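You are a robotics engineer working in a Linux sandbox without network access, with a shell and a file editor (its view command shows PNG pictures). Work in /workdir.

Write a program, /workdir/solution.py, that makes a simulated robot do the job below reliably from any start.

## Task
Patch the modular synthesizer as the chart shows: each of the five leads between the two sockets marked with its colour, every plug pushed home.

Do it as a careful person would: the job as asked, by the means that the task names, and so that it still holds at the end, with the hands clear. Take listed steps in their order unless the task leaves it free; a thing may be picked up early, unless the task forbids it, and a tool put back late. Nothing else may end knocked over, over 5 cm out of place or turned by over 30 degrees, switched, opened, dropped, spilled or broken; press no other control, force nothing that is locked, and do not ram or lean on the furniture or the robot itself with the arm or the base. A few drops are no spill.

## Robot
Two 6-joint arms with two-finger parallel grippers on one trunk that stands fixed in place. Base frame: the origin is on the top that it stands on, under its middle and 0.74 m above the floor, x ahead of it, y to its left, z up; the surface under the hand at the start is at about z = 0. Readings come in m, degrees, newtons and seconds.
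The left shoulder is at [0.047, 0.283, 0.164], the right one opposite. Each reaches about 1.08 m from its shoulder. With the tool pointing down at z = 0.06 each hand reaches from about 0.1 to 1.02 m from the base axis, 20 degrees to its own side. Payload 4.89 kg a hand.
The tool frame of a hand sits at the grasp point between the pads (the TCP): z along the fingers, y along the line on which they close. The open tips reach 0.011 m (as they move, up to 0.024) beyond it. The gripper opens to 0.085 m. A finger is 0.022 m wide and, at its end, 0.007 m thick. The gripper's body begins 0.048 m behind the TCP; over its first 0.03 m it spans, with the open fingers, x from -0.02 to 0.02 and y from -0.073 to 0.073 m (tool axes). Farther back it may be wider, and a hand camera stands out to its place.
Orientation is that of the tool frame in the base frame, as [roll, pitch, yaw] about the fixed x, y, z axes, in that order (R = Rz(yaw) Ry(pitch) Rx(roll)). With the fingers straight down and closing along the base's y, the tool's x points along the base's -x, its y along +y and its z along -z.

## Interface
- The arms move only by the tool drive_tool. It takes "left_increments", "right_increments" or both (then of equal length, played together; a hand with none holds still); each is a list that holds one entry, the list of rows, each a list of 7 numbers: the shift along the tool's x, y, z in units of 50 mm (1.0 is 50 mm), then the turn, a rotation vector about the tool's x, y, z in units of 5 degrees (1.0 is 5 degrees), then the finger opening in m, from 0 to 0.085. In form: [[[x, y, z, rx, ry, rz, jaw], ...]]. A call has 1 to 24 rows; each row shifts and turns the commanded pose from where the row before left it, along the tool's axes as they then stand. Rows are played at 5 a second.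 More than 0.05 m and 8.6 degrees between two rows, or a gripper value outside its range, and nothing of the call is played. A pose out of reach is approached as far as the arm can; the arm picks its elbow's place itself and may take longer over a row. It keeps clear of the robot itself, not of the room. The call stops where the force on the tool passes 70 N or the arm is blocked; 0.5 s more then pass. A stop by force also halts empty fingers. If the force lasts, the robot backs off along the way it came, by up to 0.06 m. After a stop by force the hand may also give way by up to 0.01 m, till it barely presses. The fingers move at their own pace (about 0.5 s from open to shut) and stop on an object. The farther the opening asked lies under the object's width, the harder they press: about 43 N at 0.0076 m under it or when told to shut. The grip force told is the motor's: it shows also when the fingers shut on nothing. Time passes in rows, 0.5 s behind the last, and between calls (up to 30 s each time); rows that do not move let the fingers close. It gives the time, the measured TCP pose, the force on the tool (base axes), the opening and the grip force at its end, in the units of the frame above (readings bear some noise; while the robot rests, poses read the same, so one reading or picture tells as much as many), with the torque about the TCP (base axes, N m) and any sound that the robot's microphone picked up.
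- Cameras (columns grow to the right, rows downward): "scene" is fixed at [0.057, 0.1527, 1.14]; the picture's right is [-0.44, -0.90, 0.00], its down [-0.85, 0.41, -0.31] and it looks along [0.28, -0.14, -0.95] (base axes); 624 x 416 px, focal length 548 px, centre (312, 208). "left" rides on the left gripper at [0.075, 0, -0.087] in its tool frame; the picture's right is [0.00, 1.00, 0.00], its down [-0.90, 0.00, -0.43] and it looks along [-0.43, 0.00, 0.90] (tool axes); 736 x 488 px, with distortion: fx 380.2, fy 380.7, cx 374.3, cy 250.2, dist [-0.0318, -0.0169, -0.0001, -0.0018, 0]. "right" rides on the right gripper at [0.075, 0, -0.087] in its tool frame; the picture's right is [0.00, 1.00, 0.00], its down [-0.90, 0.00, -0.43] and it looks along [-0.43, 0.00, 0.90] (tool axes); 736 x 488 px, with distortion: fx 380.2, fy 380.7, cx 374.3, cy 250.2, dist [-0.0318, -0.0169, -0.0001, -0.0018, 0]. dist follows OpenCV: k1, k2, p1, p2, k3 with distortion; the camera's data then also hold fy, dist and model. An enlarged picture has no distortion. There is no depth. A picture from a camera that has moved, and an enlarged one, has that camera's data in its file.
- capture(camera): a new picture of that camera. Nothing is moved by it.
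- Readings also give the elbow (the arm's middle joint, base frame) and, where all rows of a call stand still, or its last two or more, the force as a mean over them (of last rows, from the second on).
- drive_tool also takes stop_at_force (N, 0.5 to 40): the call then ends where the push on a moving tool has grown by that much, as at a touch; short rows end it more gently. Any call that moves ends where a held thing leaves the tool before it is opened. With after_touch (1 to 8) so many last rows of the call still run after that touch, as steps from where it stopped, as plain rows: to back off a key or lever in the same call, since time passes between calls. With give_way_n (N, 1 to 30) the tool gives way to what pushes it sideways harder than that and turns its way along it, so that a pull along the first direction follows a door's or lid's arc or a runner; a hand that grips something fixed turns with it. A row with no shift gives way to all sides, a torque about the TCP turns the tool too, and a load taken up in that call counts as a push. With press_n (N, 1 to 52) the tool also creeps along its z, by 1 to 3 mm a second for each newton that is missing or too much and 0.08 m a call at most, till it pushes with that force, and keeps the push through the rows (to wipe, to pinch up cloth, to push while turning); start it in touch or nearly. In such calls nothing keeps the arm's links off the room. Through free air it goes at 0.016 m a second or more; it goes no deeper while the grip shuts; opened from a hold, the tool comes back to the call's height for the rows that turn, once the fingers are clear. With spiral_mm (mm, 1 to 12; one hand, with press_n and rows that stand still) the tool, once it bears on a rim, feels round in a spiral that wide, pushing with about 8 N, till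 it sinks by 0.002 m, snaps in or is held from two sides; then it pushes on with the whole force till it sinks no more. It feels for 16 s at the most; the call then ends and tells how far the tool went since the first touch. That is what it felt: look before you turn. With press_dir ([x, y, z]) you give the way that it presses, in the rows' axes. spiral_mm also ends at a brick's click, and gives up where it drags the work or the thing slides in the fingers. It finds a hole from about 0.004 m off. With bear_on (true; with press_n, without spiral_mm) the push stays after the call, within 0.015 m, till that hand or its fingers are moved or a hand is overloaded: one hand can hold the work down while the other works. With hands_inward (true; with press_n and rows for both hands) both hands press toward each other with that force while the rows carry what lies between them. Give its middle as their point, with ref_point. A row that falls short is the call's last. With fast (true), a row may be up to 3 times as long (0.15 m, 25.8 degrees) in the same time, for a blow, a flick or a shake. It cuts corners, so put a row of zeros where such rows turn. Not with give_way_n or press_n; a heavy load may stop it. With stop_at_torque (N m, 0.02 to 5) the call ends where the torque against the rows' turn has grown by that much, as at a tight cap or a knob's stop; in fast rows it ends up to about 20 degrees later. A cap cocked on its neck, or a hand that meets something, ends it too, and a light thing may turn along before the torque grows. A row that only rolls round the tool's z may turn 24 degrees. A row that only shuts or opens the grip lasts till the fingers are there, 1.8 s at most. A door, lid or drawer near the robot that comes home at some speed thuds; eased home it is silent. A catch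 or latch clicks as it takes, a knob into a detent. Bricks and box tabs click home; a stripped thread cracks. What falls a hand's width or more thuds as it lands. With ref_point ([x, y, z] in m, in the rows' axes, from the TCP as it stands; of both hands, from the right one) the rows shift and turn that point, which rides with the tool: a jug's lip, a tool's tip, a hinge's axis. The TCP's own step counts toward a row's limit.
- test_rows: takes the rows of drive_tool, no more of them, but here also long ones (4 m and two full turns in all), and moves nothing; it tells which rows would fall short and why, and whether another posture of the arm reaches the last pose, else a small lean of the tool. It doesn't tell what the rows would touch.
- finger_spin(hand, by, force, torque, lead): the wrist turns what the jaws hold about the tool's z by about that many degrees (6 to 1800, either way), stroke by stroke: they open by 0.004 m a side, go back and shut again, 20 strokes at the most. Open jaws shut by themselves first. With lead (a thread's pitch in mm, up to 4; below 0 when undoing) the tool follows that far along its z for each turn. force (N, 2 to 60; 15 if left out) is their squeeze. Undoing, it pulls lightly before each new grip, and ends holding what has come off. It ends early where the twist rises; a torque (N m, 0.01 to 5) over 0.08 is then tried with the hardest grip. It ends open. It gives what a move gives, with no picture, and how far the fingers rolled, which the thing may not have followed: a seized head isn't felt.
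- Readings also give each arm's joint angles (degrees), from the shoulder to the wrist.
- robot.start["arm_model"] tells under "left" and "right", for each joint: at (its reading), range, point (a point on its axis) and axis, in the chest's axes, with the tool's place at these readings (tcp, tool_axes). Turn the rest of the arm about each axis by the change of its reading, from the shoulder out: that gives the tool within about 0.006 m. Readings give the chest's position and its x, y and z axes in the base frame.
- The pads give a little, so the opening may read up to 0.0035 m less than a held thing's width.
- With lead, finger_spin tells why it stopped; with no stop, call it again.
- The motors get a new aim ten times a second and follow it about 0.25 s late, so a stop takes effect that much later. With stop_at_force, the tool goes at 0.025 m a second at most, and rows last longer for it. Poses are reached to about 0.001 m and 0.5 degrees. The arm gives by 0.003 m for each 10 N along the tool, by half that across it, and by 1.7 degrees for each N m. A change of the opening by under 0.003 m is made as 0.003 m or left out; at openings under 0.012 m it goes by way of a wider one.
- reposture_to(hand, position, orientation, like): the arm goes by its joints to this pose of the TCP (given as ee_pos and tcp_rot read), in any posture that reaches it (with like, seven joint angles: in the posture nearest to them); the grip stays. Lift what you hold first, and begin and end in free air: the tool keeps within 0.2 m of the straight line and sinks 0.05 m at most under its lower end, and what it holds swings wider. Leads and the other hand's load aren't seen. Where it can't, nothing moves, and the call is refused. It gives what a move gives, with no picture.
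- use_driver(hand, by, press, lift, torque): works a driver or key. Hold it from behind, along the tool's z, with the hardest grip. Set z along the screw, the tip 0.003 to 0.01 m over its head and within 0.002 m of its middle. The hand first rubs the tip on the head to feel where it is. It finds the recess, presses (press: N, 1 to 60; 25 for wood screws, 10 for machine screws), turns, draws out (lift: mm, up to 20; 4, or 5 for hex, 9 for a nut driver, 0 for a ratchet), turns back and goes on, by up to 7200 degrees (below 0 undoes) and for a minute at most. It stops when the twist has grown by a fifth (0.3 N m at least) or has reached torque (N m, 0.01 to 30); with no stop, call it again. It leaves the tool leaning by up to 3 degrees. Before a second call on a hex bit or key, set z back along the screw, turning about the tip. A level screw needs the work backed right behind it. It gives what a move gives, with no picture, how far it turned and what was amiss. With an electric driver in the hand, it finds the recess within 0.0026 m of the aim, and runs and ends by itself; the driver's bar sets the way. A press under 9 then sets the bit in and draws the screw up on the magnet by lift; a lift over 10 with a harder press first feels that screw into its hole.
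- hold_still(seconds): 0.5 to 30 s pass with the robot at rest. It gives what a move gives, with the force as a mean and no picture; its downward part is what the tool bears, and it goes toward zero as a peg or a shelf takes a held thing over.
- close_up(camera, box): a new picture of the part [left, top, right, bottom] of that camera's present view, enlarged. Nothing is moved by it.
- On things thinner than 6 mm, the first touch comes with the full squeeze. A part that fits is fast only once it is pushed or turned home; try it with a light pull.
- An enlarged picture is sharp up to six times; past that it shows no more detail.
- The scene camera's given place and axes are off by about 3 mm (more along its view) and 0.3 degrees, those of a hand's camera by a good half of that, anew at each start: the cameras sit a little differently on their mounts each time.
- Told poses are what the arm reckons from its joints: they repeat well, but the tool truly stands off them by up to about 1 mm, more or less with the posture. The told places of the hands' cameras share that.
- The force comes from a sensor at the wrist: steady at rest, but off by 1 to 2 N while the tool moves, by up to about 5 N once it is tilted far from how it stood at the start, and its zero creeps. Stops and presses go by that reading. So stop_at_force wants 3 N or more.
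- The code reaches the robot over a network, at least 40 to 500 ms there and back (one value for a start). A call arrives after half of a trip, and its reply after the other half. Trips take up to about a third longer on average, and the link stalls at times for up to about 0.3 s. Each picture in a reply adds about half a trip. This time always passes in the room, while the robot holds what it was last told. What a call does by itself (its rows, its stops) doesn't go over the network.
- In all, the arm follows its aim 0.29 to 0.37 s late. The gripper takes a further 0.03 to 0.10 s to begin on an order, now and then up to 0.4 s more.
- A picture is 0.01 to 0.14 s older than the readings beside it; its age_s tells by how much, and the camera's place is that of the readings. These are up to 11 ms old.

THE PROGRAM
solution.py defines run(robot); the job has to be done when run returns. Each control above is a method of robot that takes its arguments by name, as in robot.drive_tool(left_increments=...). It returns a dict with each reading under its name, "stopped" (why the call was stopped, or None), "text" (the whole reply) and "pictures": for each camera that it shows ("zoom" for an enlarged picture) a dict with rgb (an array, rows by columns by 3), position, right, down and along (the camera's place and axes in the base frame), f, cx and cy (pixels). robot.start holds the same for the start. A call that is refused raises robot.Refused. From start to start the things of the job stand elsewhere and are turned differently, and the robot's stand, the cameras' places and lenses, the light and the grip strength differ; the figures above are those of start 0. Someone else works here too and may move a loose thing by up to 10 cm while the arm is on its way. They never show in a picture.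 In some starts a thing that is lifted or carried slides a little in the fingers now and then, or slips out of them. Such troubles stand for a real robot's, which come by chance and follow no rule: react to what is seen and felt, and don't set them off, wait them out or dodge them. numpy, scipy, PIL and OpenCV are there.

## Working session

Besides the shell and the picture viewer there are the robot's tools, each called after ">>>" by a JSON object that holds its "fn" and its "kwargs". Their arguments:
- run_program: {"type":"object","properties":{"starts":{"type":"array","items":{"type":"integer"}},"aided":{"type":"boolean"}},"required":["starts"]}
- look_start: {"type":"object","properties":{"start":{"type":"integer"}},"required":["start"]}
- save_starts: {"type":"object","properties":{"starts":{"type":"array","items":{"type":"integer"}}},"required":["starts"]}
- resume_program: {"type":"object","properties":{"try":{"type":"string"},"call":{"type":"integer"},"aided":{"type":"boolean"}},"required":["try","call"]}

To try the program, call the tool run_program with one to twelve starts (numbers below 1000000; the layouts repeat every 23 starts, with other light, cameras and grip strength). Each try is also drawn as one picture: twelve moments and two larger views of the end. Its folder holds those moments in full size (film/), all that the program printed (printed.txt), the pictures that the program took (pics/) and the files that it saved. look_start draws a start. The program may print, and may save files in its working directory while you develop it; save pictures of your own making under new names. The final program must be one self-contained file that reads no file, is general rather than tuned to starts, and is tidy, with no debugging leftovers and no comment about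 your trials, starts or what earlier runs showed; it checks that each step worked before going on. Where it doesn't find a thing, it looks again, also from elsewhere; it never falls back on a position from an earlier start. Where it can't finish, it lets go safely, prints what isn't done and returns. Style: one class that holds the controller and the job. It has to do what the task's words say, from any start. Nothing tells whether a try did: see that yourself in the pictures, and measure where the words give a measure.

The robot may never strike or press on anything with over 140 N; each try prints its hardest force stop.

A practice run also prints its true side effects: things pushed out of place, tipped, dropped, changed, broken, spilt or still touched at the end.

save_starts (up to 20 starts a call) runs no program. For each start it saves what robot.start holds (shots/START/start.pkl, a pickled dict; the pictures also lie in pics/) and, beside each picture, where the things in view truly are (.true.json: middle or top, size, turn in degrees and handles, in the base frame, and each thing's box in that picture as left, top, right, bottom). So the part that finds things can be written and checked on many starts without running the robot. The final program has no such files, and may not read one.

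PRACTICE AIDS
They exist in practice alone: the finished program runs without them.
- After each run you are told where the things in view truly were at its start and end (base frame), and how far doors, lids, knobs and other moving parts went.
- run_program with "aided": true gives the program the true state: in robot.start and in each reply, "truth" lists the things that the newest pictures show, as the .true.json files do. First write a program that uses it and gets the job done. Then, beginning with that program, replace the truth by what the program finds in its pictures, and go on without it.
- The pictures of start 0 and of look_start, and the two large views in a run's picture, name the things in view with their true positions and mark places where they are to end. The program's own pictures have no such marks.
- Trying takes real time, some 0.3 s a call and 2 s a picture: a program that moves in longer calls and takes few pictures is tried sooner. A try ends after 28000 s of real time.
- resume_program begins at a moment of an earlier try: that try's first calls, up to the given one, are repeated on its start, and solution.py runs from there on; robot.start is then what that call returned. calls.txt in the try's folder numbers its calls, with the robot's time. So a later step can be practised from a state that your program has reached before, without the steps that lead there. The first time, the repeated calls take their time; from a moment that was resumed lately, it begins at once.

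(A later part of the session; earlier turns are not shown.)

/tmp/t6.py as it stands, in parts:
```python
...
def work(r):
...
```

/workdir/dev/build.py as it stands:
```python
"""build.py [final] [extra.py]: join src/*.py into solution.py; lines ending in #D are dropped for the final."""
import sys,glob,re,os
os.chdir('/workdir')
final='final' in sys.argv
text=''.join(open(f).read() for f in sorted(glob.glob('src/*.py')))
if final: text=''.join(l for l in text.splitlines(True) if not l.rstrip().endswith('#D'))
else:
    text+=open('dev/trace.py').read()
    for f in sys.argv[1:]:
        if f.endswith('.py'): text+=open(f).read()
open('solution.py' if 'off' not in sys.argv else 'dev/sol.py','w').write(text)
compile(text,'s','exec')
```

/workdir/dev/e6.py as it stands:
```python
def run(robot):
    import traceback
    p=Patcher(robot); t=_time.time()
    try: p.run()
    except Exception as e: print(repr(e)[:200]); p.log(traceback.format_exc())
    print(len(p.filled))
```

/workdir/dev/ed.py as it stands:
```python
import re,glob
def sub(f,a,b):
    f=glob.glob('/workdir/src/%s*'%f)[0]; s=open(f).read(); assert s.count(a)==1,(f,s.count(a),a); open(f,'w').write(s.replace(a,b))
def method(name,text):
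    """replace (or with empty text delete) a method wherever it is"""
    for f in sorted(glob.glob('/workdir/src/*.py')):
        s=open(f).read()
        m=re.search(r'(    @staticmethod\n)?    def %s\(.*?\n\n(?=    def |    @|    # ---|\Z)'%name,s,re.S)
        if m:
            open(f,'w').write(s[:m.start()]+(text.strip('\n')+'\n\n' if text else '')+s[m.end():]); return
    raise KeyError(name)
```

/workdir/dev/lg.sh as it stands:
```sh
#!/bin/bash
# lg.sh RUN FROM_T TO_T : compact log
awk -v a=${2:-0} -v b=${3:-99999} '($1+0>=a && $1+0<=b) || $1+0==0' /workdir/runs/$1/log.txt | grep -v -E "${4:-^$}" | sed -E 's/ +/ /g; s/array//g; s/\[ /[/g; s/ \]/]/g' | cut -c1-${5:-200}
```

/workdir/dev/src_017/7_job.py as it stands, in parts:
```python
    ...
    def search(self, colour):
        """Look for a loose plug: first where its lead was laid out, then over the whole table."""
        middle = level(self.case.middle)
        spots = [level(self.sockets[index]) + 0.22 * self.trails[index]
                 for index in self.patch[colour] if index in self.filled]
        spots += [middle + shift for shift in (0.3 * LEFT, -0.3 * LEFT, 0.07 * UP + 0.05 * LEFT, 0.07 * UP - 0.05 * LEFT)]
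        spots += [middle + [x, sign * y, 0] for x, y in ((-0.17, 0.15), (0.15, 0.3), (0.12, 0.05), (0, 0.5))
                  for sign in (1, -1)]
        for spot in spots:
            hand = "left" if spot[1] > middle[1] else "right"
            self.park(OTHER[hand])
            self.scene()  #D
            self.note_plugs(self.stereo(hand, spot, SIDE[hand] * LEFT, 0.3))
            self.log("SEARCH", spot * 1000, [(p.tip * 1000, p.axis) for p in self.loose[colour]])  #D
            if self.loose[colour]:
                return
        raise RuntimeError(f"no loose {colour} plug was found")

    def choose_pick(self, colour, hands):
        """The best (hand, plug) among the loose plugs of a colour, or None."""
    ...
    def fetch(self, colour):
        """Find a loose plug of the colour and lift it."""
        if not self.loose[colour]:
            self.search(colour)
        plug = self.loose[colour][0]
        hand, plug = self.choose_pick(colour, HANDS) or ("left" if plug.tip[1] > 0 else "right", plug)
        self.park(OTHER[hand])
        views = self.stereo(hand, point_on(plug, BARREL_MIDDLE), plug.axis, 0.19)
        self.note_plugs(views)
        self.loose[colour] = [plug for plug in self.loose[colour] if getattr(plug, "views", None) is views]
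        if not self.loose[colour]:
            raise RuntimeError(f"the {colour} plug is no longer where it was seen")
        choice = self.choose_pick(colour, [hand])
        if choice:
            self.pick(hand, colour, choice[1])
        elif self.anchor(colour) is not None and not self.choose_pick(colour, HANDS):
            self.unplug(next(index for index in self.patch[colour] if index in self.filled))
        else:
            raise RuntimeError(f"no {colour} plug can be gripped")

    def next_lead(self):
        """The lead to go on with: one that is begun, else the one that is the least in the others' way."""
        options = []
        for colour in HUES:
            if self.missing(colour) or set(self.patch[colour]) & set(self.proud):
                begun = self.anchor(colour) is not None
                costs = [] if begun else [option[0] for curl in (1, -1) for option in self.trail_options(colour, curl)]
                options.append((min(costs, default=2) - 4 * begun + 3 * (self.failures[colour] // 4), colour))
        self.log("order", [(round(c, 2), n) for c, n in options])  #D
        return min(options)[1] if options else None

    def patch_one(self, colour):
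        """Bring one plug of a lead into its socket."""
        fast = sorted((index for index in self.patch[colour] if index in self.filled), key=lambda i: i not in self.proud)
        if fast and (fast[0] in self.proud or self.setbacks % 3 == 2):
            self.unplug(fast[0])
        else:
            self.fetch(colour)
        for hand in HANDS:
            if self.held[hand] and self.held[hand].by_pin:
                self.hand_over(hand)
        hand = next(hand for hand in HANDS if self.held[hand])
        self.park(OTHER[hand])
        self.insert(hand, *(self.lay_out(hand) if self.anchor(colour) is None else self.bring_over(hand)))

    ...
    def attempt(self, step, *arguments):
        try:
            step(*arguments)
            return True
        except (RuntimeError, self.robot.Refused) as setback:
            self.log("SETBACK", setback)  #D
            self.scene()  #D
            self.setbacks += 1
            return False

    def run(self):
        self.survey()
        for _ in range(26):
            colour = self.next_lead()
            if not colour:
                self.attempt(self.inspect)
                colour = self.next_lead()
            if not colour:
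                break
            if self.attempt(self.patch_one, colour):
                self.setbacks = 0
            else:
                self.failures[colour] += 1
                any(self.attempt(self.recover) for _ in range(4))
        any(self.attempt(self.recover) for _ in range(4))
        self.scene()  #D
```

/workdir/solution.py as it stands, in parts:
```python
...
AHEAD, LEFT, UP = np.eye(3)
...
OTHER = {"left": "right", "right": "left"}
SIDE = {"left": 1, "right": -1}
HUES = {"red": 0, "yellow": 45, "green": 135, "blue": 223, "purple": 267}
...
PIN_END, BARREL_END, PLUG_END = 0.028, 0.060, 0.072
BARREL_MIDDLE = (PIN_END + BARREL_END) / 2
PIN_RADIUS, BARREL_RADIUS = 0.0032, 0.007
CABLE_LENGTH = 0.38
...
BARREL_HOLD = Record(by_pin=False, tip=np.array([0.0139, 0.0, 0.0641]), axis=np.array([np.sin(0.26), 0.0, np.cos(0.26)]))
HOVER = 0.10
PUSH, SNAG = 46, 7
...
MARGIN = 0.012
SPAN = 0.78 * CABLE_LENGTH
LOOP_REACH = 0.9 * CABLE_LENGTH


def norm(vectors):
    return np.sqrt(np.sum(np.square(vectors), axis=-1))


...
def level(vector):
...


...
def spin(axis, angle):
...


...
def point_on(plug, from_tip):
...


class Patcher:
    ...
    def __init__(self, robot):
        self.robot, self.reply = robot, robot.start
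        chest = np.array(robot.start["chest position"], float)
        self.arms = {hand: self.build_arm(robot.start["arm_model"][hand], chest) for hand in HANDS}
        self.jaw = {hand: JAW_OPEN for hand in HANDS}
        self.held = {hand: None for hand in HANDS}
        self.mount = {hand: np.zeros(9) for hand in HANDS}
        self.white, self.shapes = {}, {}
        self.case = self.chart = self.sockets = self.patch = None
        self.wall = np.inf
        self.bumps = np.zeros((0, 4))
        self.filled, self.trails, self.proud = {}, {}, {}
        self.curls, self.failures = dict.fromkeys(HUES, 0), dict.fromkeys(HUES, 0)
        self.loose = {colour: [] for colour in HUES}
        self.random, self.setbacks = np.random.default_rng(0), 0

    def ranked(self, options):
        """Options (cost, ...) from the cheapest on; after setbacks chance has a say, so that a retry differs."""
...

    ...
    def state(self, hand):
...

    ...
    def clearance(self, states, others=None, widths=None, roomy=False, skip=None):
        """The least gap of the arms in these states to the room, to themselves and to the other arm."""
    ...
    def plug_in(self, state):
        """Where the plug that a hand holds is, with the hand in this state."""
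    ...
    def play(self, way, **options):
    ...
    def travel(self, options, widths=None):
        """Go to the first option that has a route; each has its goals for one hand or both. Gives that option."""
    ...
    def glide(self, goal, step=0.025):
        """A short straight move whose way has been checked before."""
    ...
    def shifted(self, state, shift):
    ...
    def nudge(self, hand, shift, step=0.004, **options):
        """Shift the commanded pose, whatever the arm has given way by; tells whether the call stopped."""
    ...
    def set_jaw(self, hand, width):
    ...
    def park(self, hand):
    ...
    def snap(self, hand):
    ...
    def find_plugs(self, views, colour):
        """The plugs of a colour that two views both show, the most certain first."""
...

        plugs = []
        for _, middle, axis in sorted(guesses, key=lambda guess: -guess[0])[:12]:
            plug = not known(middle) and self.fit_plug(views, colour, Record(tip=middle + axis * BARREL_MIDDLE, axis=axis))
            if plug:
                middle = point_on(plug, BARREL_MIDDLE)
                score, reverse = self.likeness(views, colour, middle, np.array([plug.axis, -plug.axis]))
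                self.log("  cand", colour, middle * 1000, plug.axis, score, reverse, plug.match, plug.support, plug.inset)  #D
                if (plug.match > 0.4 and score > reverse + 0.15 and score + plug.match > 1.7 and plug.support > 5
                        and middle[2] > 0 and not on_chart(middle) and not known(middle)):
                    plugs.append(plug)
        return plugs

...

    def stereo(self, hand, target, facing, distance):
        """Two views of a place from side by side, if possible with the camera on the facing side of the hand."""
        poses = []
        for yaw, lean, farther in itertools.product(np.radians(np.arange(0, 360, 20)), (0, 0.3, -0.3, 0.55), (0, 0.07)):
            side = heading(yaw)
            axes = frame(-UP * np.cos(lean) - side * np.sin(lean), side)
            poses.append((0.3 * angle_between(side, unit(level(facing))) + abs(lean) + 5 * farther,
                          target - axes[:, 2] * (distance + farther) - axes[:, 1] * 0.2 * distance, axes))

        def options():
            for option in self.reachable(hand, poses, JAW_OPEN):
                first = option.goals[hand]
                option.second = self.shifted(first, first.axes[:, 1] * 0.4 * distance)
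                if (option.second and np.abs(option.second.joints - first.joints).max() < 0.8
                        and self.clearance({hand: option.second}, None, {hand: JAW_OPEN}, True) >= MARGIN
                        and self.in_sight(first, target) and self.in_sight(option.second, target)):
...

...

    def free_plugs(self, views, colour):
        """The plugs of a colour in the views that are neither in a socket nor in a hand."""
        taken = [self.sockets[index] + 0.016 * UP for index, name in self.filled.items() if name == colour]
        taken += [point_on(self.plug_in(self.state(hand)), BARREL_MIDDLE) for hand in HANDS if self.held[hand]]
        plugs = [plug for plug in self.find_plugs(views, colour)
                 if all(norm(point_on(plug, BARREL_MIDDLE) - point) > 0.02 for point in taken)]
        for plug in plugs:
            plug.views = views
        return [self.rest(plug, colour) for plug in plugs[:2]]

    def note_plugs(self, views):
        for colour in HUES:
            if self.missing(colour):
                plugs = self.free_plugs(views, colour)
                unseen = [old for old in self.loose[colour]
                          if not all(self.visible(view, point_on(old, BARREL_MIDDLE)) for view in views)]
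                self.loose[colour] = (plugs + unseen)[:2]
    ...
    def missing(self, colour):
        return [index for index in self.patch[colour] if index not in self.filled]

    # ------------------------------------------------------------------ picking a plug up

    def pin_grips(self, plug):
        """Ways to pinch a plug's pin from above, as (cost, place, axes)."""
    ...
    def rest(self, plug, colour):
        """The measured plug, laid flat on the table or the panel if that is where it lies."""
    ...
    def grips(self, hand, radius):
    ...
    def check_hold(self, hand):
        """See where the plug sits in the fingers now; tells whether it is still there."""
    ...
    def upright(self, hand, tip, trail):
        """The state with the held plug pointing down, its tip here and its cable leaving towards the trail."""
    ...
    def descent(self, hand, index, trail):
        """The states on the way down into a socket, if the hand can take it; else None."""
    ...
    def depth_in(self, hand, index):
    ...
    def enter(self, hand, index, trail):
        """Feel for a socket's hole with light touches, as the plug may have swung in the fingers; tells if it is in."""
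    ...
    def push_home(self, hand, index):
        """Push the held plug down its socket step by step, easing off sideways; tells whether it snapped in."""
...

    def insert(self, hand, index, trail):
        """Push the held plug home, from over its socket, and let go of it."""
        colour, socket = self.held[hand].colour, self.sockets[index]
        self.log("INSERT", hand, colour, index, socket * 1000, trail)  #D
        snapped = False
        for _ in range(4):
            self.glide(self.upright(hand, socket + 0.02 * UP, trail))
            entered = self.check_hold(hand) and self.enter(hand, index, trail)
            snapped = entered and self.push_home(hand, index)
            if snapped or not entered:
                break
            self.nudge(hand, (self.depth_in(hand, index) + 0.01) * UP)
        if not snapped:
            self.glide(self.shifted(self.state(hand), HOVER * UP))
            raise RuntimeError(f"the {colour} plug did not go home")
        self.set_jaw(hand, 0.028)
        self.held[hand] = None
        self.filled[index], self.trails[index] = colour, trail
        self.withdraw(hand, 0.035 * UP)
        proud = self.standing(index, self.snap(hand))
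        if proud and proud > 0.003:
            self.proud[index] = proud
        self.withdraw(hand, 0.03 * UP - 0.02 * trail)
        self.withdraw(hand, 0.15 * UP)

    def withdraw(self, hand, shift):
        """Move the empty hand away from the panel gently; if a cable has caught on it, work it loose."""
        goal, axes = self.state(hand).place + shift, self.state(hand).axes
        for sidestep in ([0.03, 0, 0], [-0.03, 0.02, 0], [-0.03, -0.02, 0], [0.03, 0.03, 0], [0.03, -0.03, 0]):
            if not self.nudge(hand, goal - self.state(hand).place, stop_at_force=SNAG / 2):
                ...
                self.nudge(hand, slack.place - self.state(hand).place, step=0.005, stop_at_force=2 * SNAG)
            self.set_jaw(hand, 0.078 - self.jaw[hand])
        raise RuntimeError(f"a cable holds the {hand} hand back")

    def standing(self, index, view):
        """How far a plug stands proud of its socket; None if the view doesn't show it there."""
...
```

View /workdir/pics/m.png

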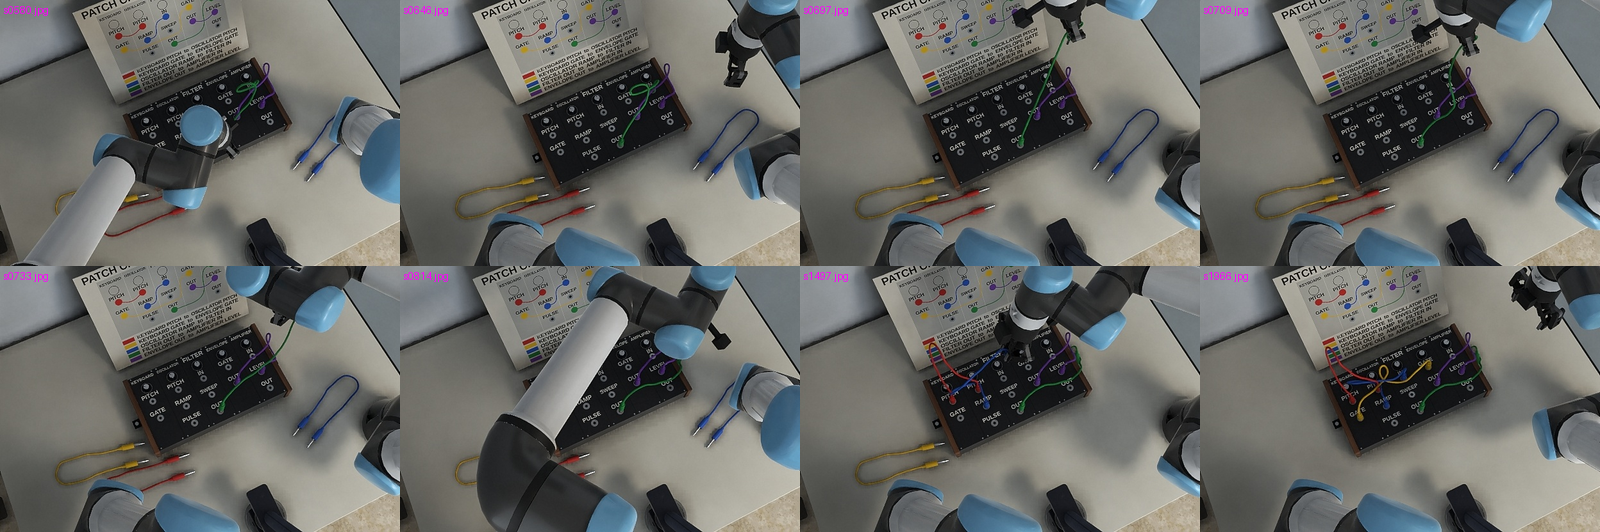

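```bash
cd /workdir; dev/lg.sh 017_start7 1040 2600 'cand|snap| jaw |STOP| at |pushed|order|hold|standing|seen \(|meeting|down|still|grip ' 150 | head -75; ls runs/017_start7/s*.jpg | tr '\n' ' ' | sed 's/runs.017_start7.//g'
```

```text
1045.7 SETBACK the red plug did not go home
1045.7 PUT DOWN right
1069.7 choices [(-0.81, 'left', ([430., 330., 15.])), (3.58, 'right', ([430., 330., 15.]))]
1078.7 choices []
1078.7 choices []
1078.7 UNPLUG red 10
1134.2 LAY 0.105 12 [0.17 0.98 0.] 0.000
1155.5 INSERT left red 12 [387.11 132.98 60.17] [0.17 0.98 0.]
1200.3 SEARCH [425.31 349.63 0.] [(([386.78, 261.73, 7.]), ([-0.79, 0.61, 0.])), (([486.07, 193.81, 7.]), ([0.83, -0.56, -0.]))]
1200.3 choices [(2.68, 'left', ([387., 262., 7.])), (4.26, 'right', ([387., 262., 7.]))]
1206.9 SETBACK the red plug is no longer where it was seen
1228.8 SEARCH [425.31 349.63 0.] [(([386.44, 260.51, 7.]), ([-0.8, 0.6, -0.])), (([486.82, 193.85, 7.]), ([0.84, -0.55, 0.]))]
1228.8 choices [(2.69, 'left', ([386., 261., 7.])), (4.25, 'right', ([386., 261., 7.]))]
1235.6 SETBACK the red plug is no longer where it was seen
1248.0 choices [(0.55, 'left', ([378., 228., 7.])), (1.15, 'left', ([331., 228., 7.])), (0.78, 'right', ([378., 228., 7.])), (1.23, 'right', ([331., 2
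1253.6 choices [(1.16, 'left', ([330., 229., 7.]))]
1253.6 PICK left yellow [330.13 228.72 7.] [0. -1. -0.]
1284.4 HANDOVER left [349.84 250.16 230.56] [0.01 0.85 -0.52]
1344.7 LAY 0.580 3 [0.64 -0.77 0.] 1.000
1366.0 INSERT right yellow 3 [386.61 -88.95 60.17] [0.64 -0.77 0.]
1417.7 SEARCH [528.02 -257.48 0.] [(([545.29, -330.25, 7.]), ([0.42, -0.91, -0.]))]
1417.7 choices [(0.99, 'left', ([545., -330., 7.])), (-0.99, 'right', ([545., -330., 7.]))]
1422.8 choices [(-0.99, 'right', ([545., -330., 7.]))]
1422.8 PICK right yellow [545.29 -329.92 7.] [0.42 -0.91 0.]
1447.0 HANDOVER right [400.06 -349.91 160.23] [-0. -0.85 -0.52]
1500.2 INSERT left yellow 11 [337.14 133.07 60.17] [0.26 -0.97 0.]
1536.2 choices [(0.73, 'right', ([112., -262., 7.])), (0.88, 'right', ([150., -236., 7.]))]
1552.1 choices [(0.88, 'right', ([152., -235., 7.])), (0.73, 'right', ([112., -262., 7.]))]
1552.1 PICK right blue [112.36 -262.04 7.] [-0.56 0.83 0.]
1576.5 HANDOVER right [199.95 -200.21 229.98] [-0.85 0.01 -0.52]
1626.2 LAY 0.044 9 [0.17 0.98 0.] -1.000
1647.4 INSERT left blue 9 [336.99 58.98 60.17] [0.17 0.98 0.]
1700.2 SETBACK the blue plug did not go home
1700.2 PUT DOWN left
1737.0 choices [(0.52, 'left', ([310., 330., 15.])), (3.73, 'right', ([310., 330., 15.]))]
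1744.1 choices [(0.93, 'left', ([265., 233., 7.])), (0.03, 'left', ([406., 282., 16.]))]
1744.1 PICK left blue [405.64 282.43 15.92] [0.06 0.95 -0.3]
1760.0 SETBACK the fingers did not close on the blue pin
1776.1 choices [(0.92, 'left', ([265., 233., 7.])), (0.15, 'left', ([406., 282., 16.])), (3.74, 'right', ([265., 233., 7.])), (0.31, 'right', ([406., 
1785.2 choices [(0.93, 'left', ([264., 233., 7.])), (0.01, 'left', ([436., 280., 12.]))]
1785.2 PICK left blue [435.7 280.4 12.01] [0.36 0.91 -0.22]
1807.9 HANDOVER left [400.04 249.36 230.12] [-0. 0.85 -0.52]
1814.9 SETBACK the blue plug was not seen in the left hand
1821.8 PUT DOWN left
1847.9 choices [(0.05, 'left', ([400., 330., 15.])), (0.35, 'right', ([400., 330., 15.]))]
1860.9 choices [(-0.09, 'left', ([393., 344., 7.])), (3.38, 'left', ([272., 204., 3.]))]
1860.9 PICK left blue [392.51 344.24 7.] [-0.06 1. -0.]
1886.3 HANDOVER left [400.74 350.29 230.53] [0. 0.85 -0.53]
1932.6 LAY 0.336 9 [-0.5 0.87 0.] 1.000
1953.9 INSERT right blue 9 [336.99 58.98 60.17] [-0.5 0.87 0.]
2007.8 SEARCH [226.99 249.5 0.] [(([239.45, 236.09, 7.]), ([-0.97, -0.24, -0.]))]
2007.8 choices [(-0.71, 'left', ([239., 236., 7.]))]
2015.2 choices [(-0.71, 'left', ([240., 236., 7.]))]
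2015.2 PICK left blue [239.64 236.3 7.] [-0.97 -0.24 0.]
2022.8 SETBACK the blue plug is no longer where it was seen
2034.3 choices [(-0.71, 'left', ([240., 236., 7.]))]
2040.0 choices [(-0.66, 'left', ([213., 221., 7.]))]
2040.0 PICK left blue [212.72 220.94 7.] [-0.96 -0.28 -0.]
2050.0 SETBACK the blue plug is no longer where it was seen
2064.5 UNPLUG blue 9
2112.0 LAY 0.172 9 [-0.17 0.98 0.] 1.000
2133.2 INSERT left blue 9 [336.99 58.98 60.17] [-0.17 0.98 0.]
2178.8 SEARCH [298.79 275.63 0.] [(([295.92, 267.76, 7.]), ([-0.99, 0.13, -0.])), (([341.12, 30.84, 118.14]), ([0.09, -1. , 0.02]))]
2178.8 choices [(-0.8, 'left', ([296., 268., 7.])), (0.11, 'left', ([341., 31., 118.])), (3.57, 'right', ([296., 268., 7.])), (0.29, 'right', ([341., 
2185.4 choices [(-0.8, 'left', ([297., 268., 7.]))]
2185.4 PICK left blue [296.66 267.63 7.] [-0.99 0.12 -0.]
2192.5 SETBACK the blue plug is no longer where it was seen
2204.5 choices [(-0.8, 'left', ([297., 268., 7.])), (3.57, 'right', ([297., 268., 7.]))]
2210.8 choices [(-0.77, 'left', ([251., 257., 7.]))]
2210.8 PICK left blue [250.8 256.6 7.] [-1. -0.09 -0.]
2237.4 HANDOVER left [350.21 299.48 159.74] [-0. 0.85 -0.53]
2286.7 INSERT right blue 6 [386.77 -15.01 60.17] [-0.71 0.71 0.]
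2337.8 SEARCH [425.31 349.63 0.] [(([366.14, 250.75, 7.]), ([-0.88, -0.48, -0.]))]
2337.8 choices [(-0.75, 'left', ([366., 251., 7.])), (0.75, 'right', ([366., 251., 7.]))]
2344.6 SETBACK the red plug is no longer where it was seen
s0193.jpg s0466.jpg s0753.jpg s0929.jpg s1045.jpg s1191.jpg s1206.jpg s1219.jpg s1235.jpg s1410.jpg s1700.jpg s1760.jpg s1814.jpg s1998.jpg s2022.jpg s2050.jpg s2169.jpg s2192.jpg s2328.jpg s2344.jpg s2355.jpg s2373.jpg s2498.jpg s2525.jpg s2557.jpg s2568.jpg 
```

```bash
cd /workdir; dev/lg.sh 017_start7 1195 1210 'STOP| at ' 150; dev/lg.sh 017_start7 2005 2052 'STOP| at |cand|order|choices' 150;  dev/lg.sh 017_start7 2330 2600 'STOP| at |order|choices|jaw|pushed|snap|hold|standing' 130 | head -32
```

```text
1198.1 snap v072_l
1200.3 snap v073_l
1200.3 cand red [421.75 233.04 4.05] [-0.78 0.62 0.03] 1.070 0.393 0.704 18 [0.49 -0.19]
1200.3 cand red [386.13 126.26 71.06] [-0.09 -0.79 0.61] 0.783 0.786 0.588 9 [0.19 1.43]
1200.3 cand red [386.47 130.61 71.7] [-0.02 0.67 -0.75] 0.879 0.605 0.522 11 [0.23 1.14]
1200.3 cand red [449.72 218.69 7.1] [0.81 -0.58 -0.05] 1.079 0.379 0.630 16 [0.25 1.03]
1200.3 cand red [386.46 128.42 70.85] [0.01 -0.02 -1.] 0.938 0.512 0.786 10 [0.7 0.13]
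1200.3 cand red [388.85 141.02 114.1] [0.02 -0.42 -0.91] 0.484 0.836 0.565 10 [-0.08 0.44]
1200.3 cand yellow [329.52 272.16 6.28] [0. -1. -0.01] 1.400 0.600 1.000 26 [0.2 0.55]
1200.3 cand yellow [376.89 272.03 6.6] [0.02 -1. -0.01] 1.400 0.600 1.000 26 [0.19 0.62]
1200.3 SEARCH [425.31 349.63 0.] [(([386.78, 261.73, 7.]), ([-0.79, 0.61, 0.])), (([486.07, 193.81, 7.]), ([0.83, -0.56, -0.]))]
1200.3 choices [(2.68, 'left', ([387., 262., 7.])), (4.26, 'right', ([387., 262., 7.]))]
1205.1 snap v074_l
1206.9 snap v075_l
1206.9 cand red [420.78 235.76 4.55] [-0.79 0.6 0.16] 1.078 0.412 0.444 11 [0.44 -1.29]
1206.9 cand red [388.12 129.85 70.74] [-0.33 0.78 -0.54] 0.652 0.494 0.308 7 [0.16 1.22]
1206.9 cand red [387.48 127.75 74.91] [0.14 -0.89 0.43] 0.714 0.849 0.333 8 [0.37 0.22]
1206.9 cand red [386.25 134.03 76.06] [-0.1 0.77 -0.64] 0.765 0.681 0.333 8 [0.44 1.24]
1206.9 cand red [387.78 130. 65.73] [-0.35 0.93 -0.14] 0.845 0.278 0.208 4 [0.22 -0.02]
1206.9 cand red [416.34 239.05 5.8] [-0.79 0.61 -0.02] 0.975 0.327 0.481 12 [0.23 -0.09]
1206.9 cand red [419.42 236.76 5.42] [-0.8 0.58 0.16] 1.000 0.334 0.556 14 [0.39 -1.74]
1206.9 cand red [427.55 230.39 5.64] [0.78 -0.62 -0.07] 0.565 1.047 0.444 11 [0.29 -0.22]
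1206.9 cand red [427.84 228.4 18.25] [-0.73 0.35 0.59] 0.751 0.594 0.261 5 [-0.03 -0.52]
1206.9 cand yellow [377.49 272.14 5.69] [0.01 -1. 0.02] 1.400 0.600 1.000 26 [0.29 0.12]
1206.9 cand yellow [330.13 272.38 5.89] [0.01 -1. 0.02] 1.196 0.746 1.000 22 [0.44 0.23]
1206.9 cand yellow [377.4 272.17 8.06] [0. -0.97 0.24] 1.400 0.600 1.000 26 [0.28 0.35]
1206.9 SETBACK the red plug is no longer where it was seen
2005.8 snap v117_l
2007.8 snap v118_l
2007.8 SEARCH [226.99 249.5 0.] [(([239.45, 236.09, 7.]), ([-0.97, -0.24, -0.]))]
2013.4 snap v119_l
2015.2 snap v120_l
2015.2 PICK left blue [239.64 236.3 7.] [-0.97 -0.24 0.]
2019.0 grip 0.000 0.020 [0. 0. 1.] [-0. -0. -1.]
2020.8 snap v121_l
2020.8 still (0.11, 2, ([-0.86, 4.18, -0.]))
2022.8 SETBACK the blue plug is no longer where it was seen
2038.2 snap v122_l
2040.0 snap v123_l
2040.0 PICK left blue [212.72 220.94 7.] [-0.96 -0.28 -0.]
2046.6 grip 0.000 0.030 [0. 0. 1.] [0. 0. -1.]
2048.2 snap v124_l
2048.2 still None
2050.0 SETBACK the blue plug is no longer where it was seen
2337.8 cand red [404.82 272.21 8.41] [-0.84 -0.52 -0.16] 1.286 0.637 0.852 22 [0.17 0.79]
2337.8 cand red [386.23 133.28 76.14] [0.05 0.49 -0.87] 0.917 0.656 0.741 18 [0.15 1.81]
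2337.8 cand red [385.9 132.38 75.89] [0.03 -0.99 0.13] 0.825 0.852 0.630 12 [0.02 1.61]
2337.8 cand red [390.57 149.9 115.78] [-0.34 -0.73 0.58] 0.992 0.526 0.704 13 [-0.57 0.43]
2337.8 cand red [387.91 131.73 89.36] [0.17 -0.47 0.87] 0.867 0.447 0.316 5 [0.67 -0.67]
2337.8 SEARCH [425.31 349.63 0.] [(([366.14, 250.75, 7.]), ([-0.88, -0.48, -0.]))]
2344.6 cand red [382.05 143.62 91.42] [-0.39 0.88 0.26] 1.103 0.592 0.481 12 [-0.66 0.47]
2344.6 cand red [387.5 132.21 83.63] [-0.44 0.88 -0.14] 0.876 0.793 0.333 8 [-0.07 -1.31]
2344.6 cand red [381.88 143.47 95.66] [-0.37 0.78 0.5] 1.073 0.675 0.478 10 [-0.81 0.28]
2344.6 cand red [385.86 135.2 79.72] [-0.01 0.02 1.] 0.833 1.108 1.000 20 [0.13 0.61]
2344.6 cand red [412.1 271.26 13.37] [0.37 0.54 -0.75] 0.739 0.571 0.478 10 [0.1 1.13]
2344.6 cand red [383.99 139.57 96.05] [-0.28 0.61 0.75] 0.949 0.944 0.522 11 [-0.21 1.76]
2344.6 cand red [391.64 122.74 64.46] [0.42 -0.9 -0.09] 0.851 1.009 0.519 13 [0.96 0.58]
2344.6 SETBACK the red plug is no longer where it was seen
2366.6 cand red [404.67 272.98 10.54] [-0.78 -0.55 -0.3] 1.284 0.563 0.852 22 [0.11 0.76]
2366.6 cand red [386.03 132.82 76.09] [-0.01 0.18 -0.98] 1.021 0.596 0.852 17 [0.31 1.99]
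2366.6 SEARCH [425.31 349.63 0.] [(([366.11, 250.88, 7.]), ([-0.88, -0.47, -0.]))]
2373.4 cand red [389.11 128.28 75.03] [-0.39 0.87 -0.32] 0.882 0.732 0.370 9 [0.43 -0.46]
2373.4 cand red [382.08 143.64 92.28] [-0.38 0.85 0.38] 1.143 0.576 0.556 14 [-0.45 0.24]
2373.4 cand red [412.75 271.08 12.45] [0.4 0.59 -0.7] 0.763 0.630 0.435 9 [-0.41 1.45]
2373.4 cand red [389.67 127.64 71.66] [0.16 -0.31 -0.94] 1.059 0.700 1.000 14 [0.99 -0.09]
2373.4 SETBACK the red plug is no longer where it was seen
2386.1 UNPLUG red 12
2442.8 LAY 0.010 12 [-0.17 0.98 0.] 0.000
2464.0 INSERT left red 12 [387.11 132.98 60.17] [-0.17 0.98 0.]
2508.3 cand red [387.03 130.02 72.96] [-0.36 0.8 -0.48] 0.939 0.671 0.296 7 [0.15 1.41]
2508.3 cand red [358.44 236.96 8.96] [-0.86 -0.34 -0.38] 1.208 0.538 0.852 22 [0.22 0.86]
2508.3 cand red [386.32 131.98 75.24] [0.01 -0.08 -1.] 1.108 0.658 0.826 18 [0.51 0.13]
2508.3 cand red [385.26 134.81 86.15] [-0.09 0.26 0.96] 0.732 1.005 0.522 11 [0.48 -0.22]
2508.3 SEARCH [348.91 349.63 0.] [(([320.59, 221.98, -7.72]), ([-0.86, -0.34, -0.38]))]
2515.6 cand red [387.44 132.92 73.55] [0.01 0. -1.] 1.150 0.700 0.882 14 [0.49 0.84]
2515.6 cand red [367.59 237.86 5.23] [0.95 0.32 0.02] 0.995 0.409 0.444 11 [-0.35 0.85]
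```

```bash
cd /workdir; python3 - <<'E'
import cv2,glob,numpy as np
ims=[]
for n in (73,74,120,121,123,124):
    im=cv2.imread(glob.glob(f'runs/017_start7/v{n:03d}_*.jpg')[0]); im=np.clip(im*1.3,0,255).astype(np.uint8); cv2.putText(im,str(n),(5,30),0,1,(255,0,255),2); ims.append(cv2.resize(im,(520,345),interpolation=cv2.INTER_AREA))
import re
for t in (2344,2515):
    n=[int(b) for a,b in re.findall(r'^ *([\d.]+) snap v(\d+)',open('runs/017_start7/log.txt').read(),re.M) if float(a)<=t+1][-1]
    for k in ((n-1,n) if t==2344 else (n,)):
        im=cv2.imread(glob.glob(f'runs/017_start7/v{k:03d}_*.jpg')[0]); im=np.clip(im*1.3,0,255).astype(np.uint8); cv2.putText(im,str(k),(5,30),0,1,(255,0,255),2); ims.append(cv2.resize(im,(520,345),interpolation=cv2.INTER_AREA))
cv2.imwrite('pics/a.png',np.vstack([np.hstack(ims[i:i+3]) for i in (0,3,6)]))
E
```

```text
(no output)
```

View /workdir/pics/a.png

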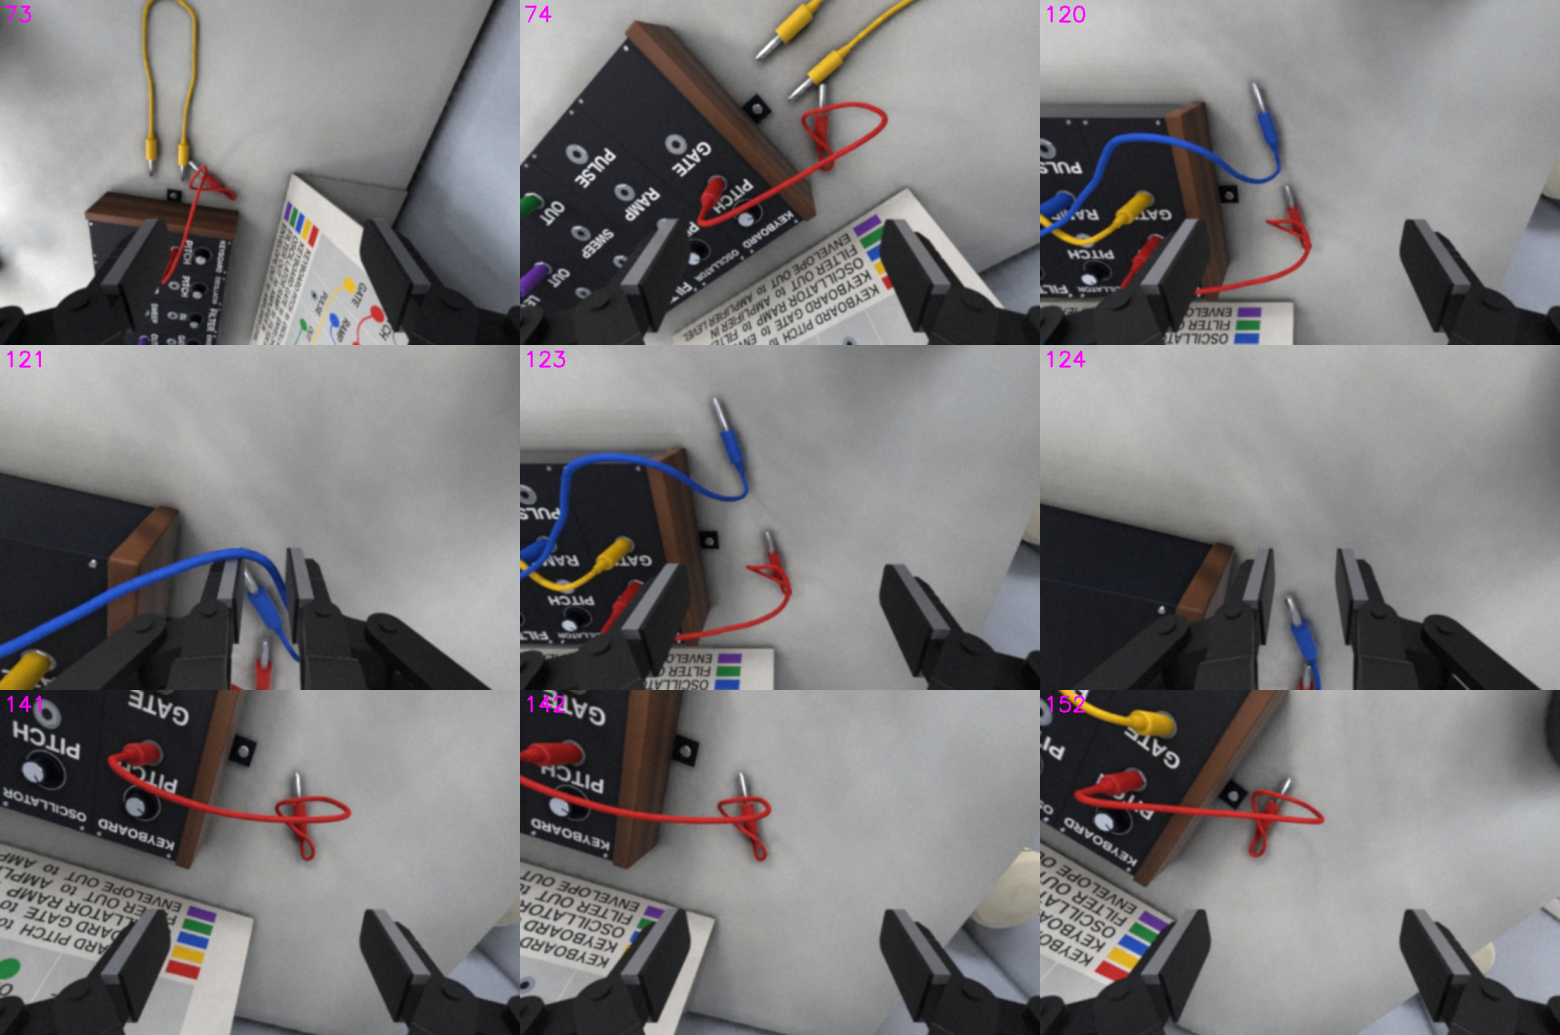

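```bash
cd /workdir; cat > /tmp/ed1.py <<'E'
from ed import *
sub('6','''            self.set_jaw(hand, 0.078 - self.jaw[hand])
''','''            if not self.held[hand]:
                self.set_jaw(hand, 0.078 - self.jaw[hand])
''')
sub('6','"""Move the empty hand away from the panel gently;','"""Move a hand away from the panel gently;')
method('insert','''
    def insert(self, hand, index, trail):
        """Push the held plug home, from over its socket, and let go of it."""
        colour, socket = self.held[hand].colour, self.sockets[index]
        self.log("INSERT", hand, colour, index, socket * 1000, trail)  #D
        self.trails[index] = trail
        for _ in range(3):
            self.glide(self.upright(hand, socket + 0.02 * UP, trail))
            self.check_hold(hand)
            if self.enter(hand, index, trail) and self.push_home(hand, index):
                self.filled[index] = colour
                self.release(hand, index, trail)
                return
            self.nudge(hand, (self.depth_in(hand, index) + 0.015) * UP)
        self.glide(self.shifted(self.state(hand), HOVER * UP))
        raise RuntimeError(f"the {colour} plug did not go home")

    def release(self, hand, index, trail):
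        """Let go of a plug in its socket, see how it stands, and take the hand away."""
        self.set_jaw(hand, 0.028)
        self.held[hand] = None
        self.proud.pop(index, None)
        self.withdraw(hand, 0.035 * UP)
        proud = self.standing(index, self.snap(hand))
        if proud and proud > 0.003:
            self.proud[index] = proud
        self.withdraw(hand, 0.03 * UP - 0.02 * trail)
        self.withdraw(hand, 0.15 * UP)
''')
method('unplug','''
    def seize(self, index):
        """Take a plug that stands in a socket by its barrel; gives the hand and the way that its cable may leave."""
        colour = self.filled[index]
        self.log("SEIZE", colour, index)  #D
        choices = [(abs(turn) - SIDE[hand] * self.trails[index][1], hand, spin(UP, turn) @ self.trails[index])
                   for hand in HANDS for turn in np.radians([0, 15, -15, 30, -30, 50, -50])]
        for _, hand, trail in self.ranked(choices):
            down = self.descent(hand, index, trail)
            if down:
                break
        else:
            raise RuntimeError(f"the {colour} plug cannot be reached in its socket")
        self.park(OTHER[hand])
        self.travel(iter([Record(goals={hand: down[0]})]), {hand: 0.028})
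        self.glide(self.shifted(down[-1], self.proud.get(index, 0) * UP), step=0.015)
        self.set_jaw(hand, 0.0)
        if not self.grips(hand, BARREL_RADIUS):
            self.release(hand, index, trail)
            raise RuntimeError(f"the fingers did not close on the {colour} barrel")
        self.held[hand] = Record(colour=colour, **vars(BARREL_HOLD))
        return hand, trail

    def press(self, index):
        """Push a plug home that stands proud of its socket."""
        hand, trail = self.seize(index)
        self.push_home(hand, index)
        self.release(hand, index, trail)
        if index in self.proud:
            raise RuntimeError(f"the {self.filled[index]} plug still stands proud")

    def unplug(self, index):
        """Draw a plug out of its socket again and keep it in hand."""
        hand, _ = self.seize(index)
        self.log("UNPLUG", index)  #D
        del self.filled[index]
        self.proud.pop(index, None)
        self.nudge(hand, 0.045 * UP)
        self.check_hold(hand)
        self.glide(self.shifted(self.state(hand), 0.08 * UP))
''')
sub('7','''        if fast and (fast[0] in self.proud or self.setbacks % 3 == 2):
            self.unplug(fast[0])
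        else:
''','''        if fast and self.setbacks % 4 == 3:
            self.unplug(fast[0])
        elif fast and fast[0] in self.proud:
            self.press(fast[0])
            return
        else:
''')
sub('7','''        views = self.stereo(hand, point_on(plug, BARREL_MIDDLE), plug.axis, 0.19)
        self.note_plugs(views)
        self.loose[colour] = [plug for plug in self.loose[colour] if getattr(plug, "views", None) is views]
        if not self.loose[colour]:
            raise RuntimeError(f"the {colour} plug is no longer where it was seen")
''','''        for turn, slant in ((0, 0), (1.5, 0.55), (-1.5, 0.55)):
            views = self.stereo(hand, point_on(plug, BARREL_MIDDLE), spin(UP, turn) @ plug.axis, 0.19, slant)
            self.note_plugs(views)
            self.loose[colour] = [seen for seen in self.loose[colour] if getattr(seen, "views", None) is views]
            if self.loose[colour]:
                break
        else:
            raise RuntimeError(f"the {colour} plug is no longer where it was seen")
''')
sub('5','def stereo(self, hand, target, facing, distance):','def stereo(self, hand, target, facing, distance, slant=0.0):')
sub('5','''+ abs(lean) + 5 * farther,''','''+ abs(lean - slant) + 5 * farther,''')
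method('free_plugs','''
    def free_plugs(self, views, colour):
        """The plugs of a colour in the views that are neither in a socket nor in a hand."""
        plugs = self.find_plugs(views, colour)
        for plug, index in itertools.product(plugs, set(self.missing(colour)) & set(self.trails)):
            offset = plug.tip - self.sockets[index]
            if plug.axis[2] < -0.95 and norm(level(offset)) < 0.006 and offset[2] < 0:
                self.filled[index], self.proud[index] = colour, max(offset[2] + PIN_END, 0)
        taken = [self.sockets[index] + (0.016 + self.proud.get(index, 0)) * UP
                 for index, name in self.filled.items() if name == colour]
        taken += [point_on(self.plug_in(self.state(hand)), BARREL_MIDDLE) for hand in HANDS if self.held[hand]]
        plugs = [plug for plug in plugs if all(norm(point_on(plug, BARREL_MIDDLE) - point) > 0.02 for point in taken)]
        for plug in plugs:
            plug.views = views
        return [self.rest(plug, colour) for plug in plugs[:2]]
''')
sub('7','''            if self.loose[colour]:
                return
        raise RuntimeError(f"no loose {colour} plug was found")''','''            if self.loose[colour]:
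                return
            if not self.missing(colour):
                break
        raise RuntimeError(f"no loose {colour} plug was found")''')
sub('4','''if (plug.match > 0.4 and score > reverse + 0.15 and score + plug.match > 1.7 and plug.support > 5''','''if (plug.match > 0.4 and score > max(reverse + 0.15, 0.8) and score + plug.match > 1.7 and plug.support > 5''')
s=open('/workdir/src/7_job.py').read()
s=s[:s.index('    def run(self):')]+'''    def work(self):
        for _ in range(ROUNDS):
            colour = self.next_lead()
            if not colour:
                self.attempt(self.inspect)
                colour = self.next_lead()
            if not colour:
                return
            if self.attempt(self.patch_one, colour):
                self.setbacks = 0
            else:
                self.failures[colour] += 1
                self.get_clear()

    def run(self):
        if any(self.attempt(self.survey) for _ in range(3)):
            self.work()
        self.get_clear()
        self.scene()  #D
        undone = [colour for colour in HUES if not self.patch or self.unfinished(colour)]
        if undone:
            print(f"Not patched: {', '.join(undone)} ({self.trouble}).")

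'''
open('/workdir/src/7_job.py','w').write(s)
sub('7','''            self.setbacks += 1
            return False
''','''            self.setbacks, self.trouble = self.setbacks + 1, setback
            return False

    def let_go(self, hand):
        """Lower a plug that cannot be laid down as far as it goes, and open the fingers."""
        for _ in range(12):
            lower = self.shifted(self.state(hand), -0.03 * UP)
            if not lower or self.clearance({hand: lower}, roomy=True) < MARGIN or self.play([{hand: lower}], stop_at_force=SNAG):
                break
        self.loose[self.held[hand].colour], self.held[hand] = [], None
        self.set_jaw(hand, 0.04)

    def get_clear(self):
        if not any(self.attempt(self.recover, count=False) for _ in range(3)):
            for hand in HANDS:
                if self.held[hand]:
                    self.attempt(self.let_go, hand)
            any(self.attempt(self.recover) for _ in range(3))
'''.replace(', count=False',''))
sub('7','if self.missing(colour) or set(self.patch[colour]) & set(self.proud):','if self.unfinished(colour):')
sub('5','''        return [index for index in self.patch[colour] if index not in self.filled]
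''','''        return [index for index in self.patch[colour] if index not in self.filled]

    def unfinished(self, colour):
        return any(index not in self.filled or index in self.proud for index in self.patch[colour])
''')
sub('1','self.random, self.setbacks = np.random.default_rng(0), 0','self.random, self.setbacks, self.trouble = np.random.default_rng(0), 0, None')
sub('0','LOOP_REACH = 0.9 * CABLE_LENGTH\n','LOOP_REACH = 0.9 * CABLE_LENGTH\n\nROUNDS = 45\n')
E
dev/py /tmp/ed1.py; python3 dev/build.py dev/e6.py; grep -n "Patcher.log\|SETBACK" solution.py | head -3; python3 -m pyflakes solution.py 2>&1 | head
```

```text
1608:            self.log("SETBACK", setback)  #D
1665:Patcher.log = _log
python3.13: No module named pyflakes
```

```bash
cd /workdir && ls && wc -l src/*.py && ls runs | tail -5
```

```text
dev
pics
runs
shots
solution.py
src
start0
  134 src/0_head.py
   26 src/1_init.py
  128 src/2_arms.py
  224 src/3_motion.py
  388 src/4_pictures.py
  108 src/5_looking.py
  458 src/6_hands.py
  185 src/7_job.py
    3 src/9_run.py
 1654 total
020_start6
020_start8
021_start1
021_start10
021_start8
```

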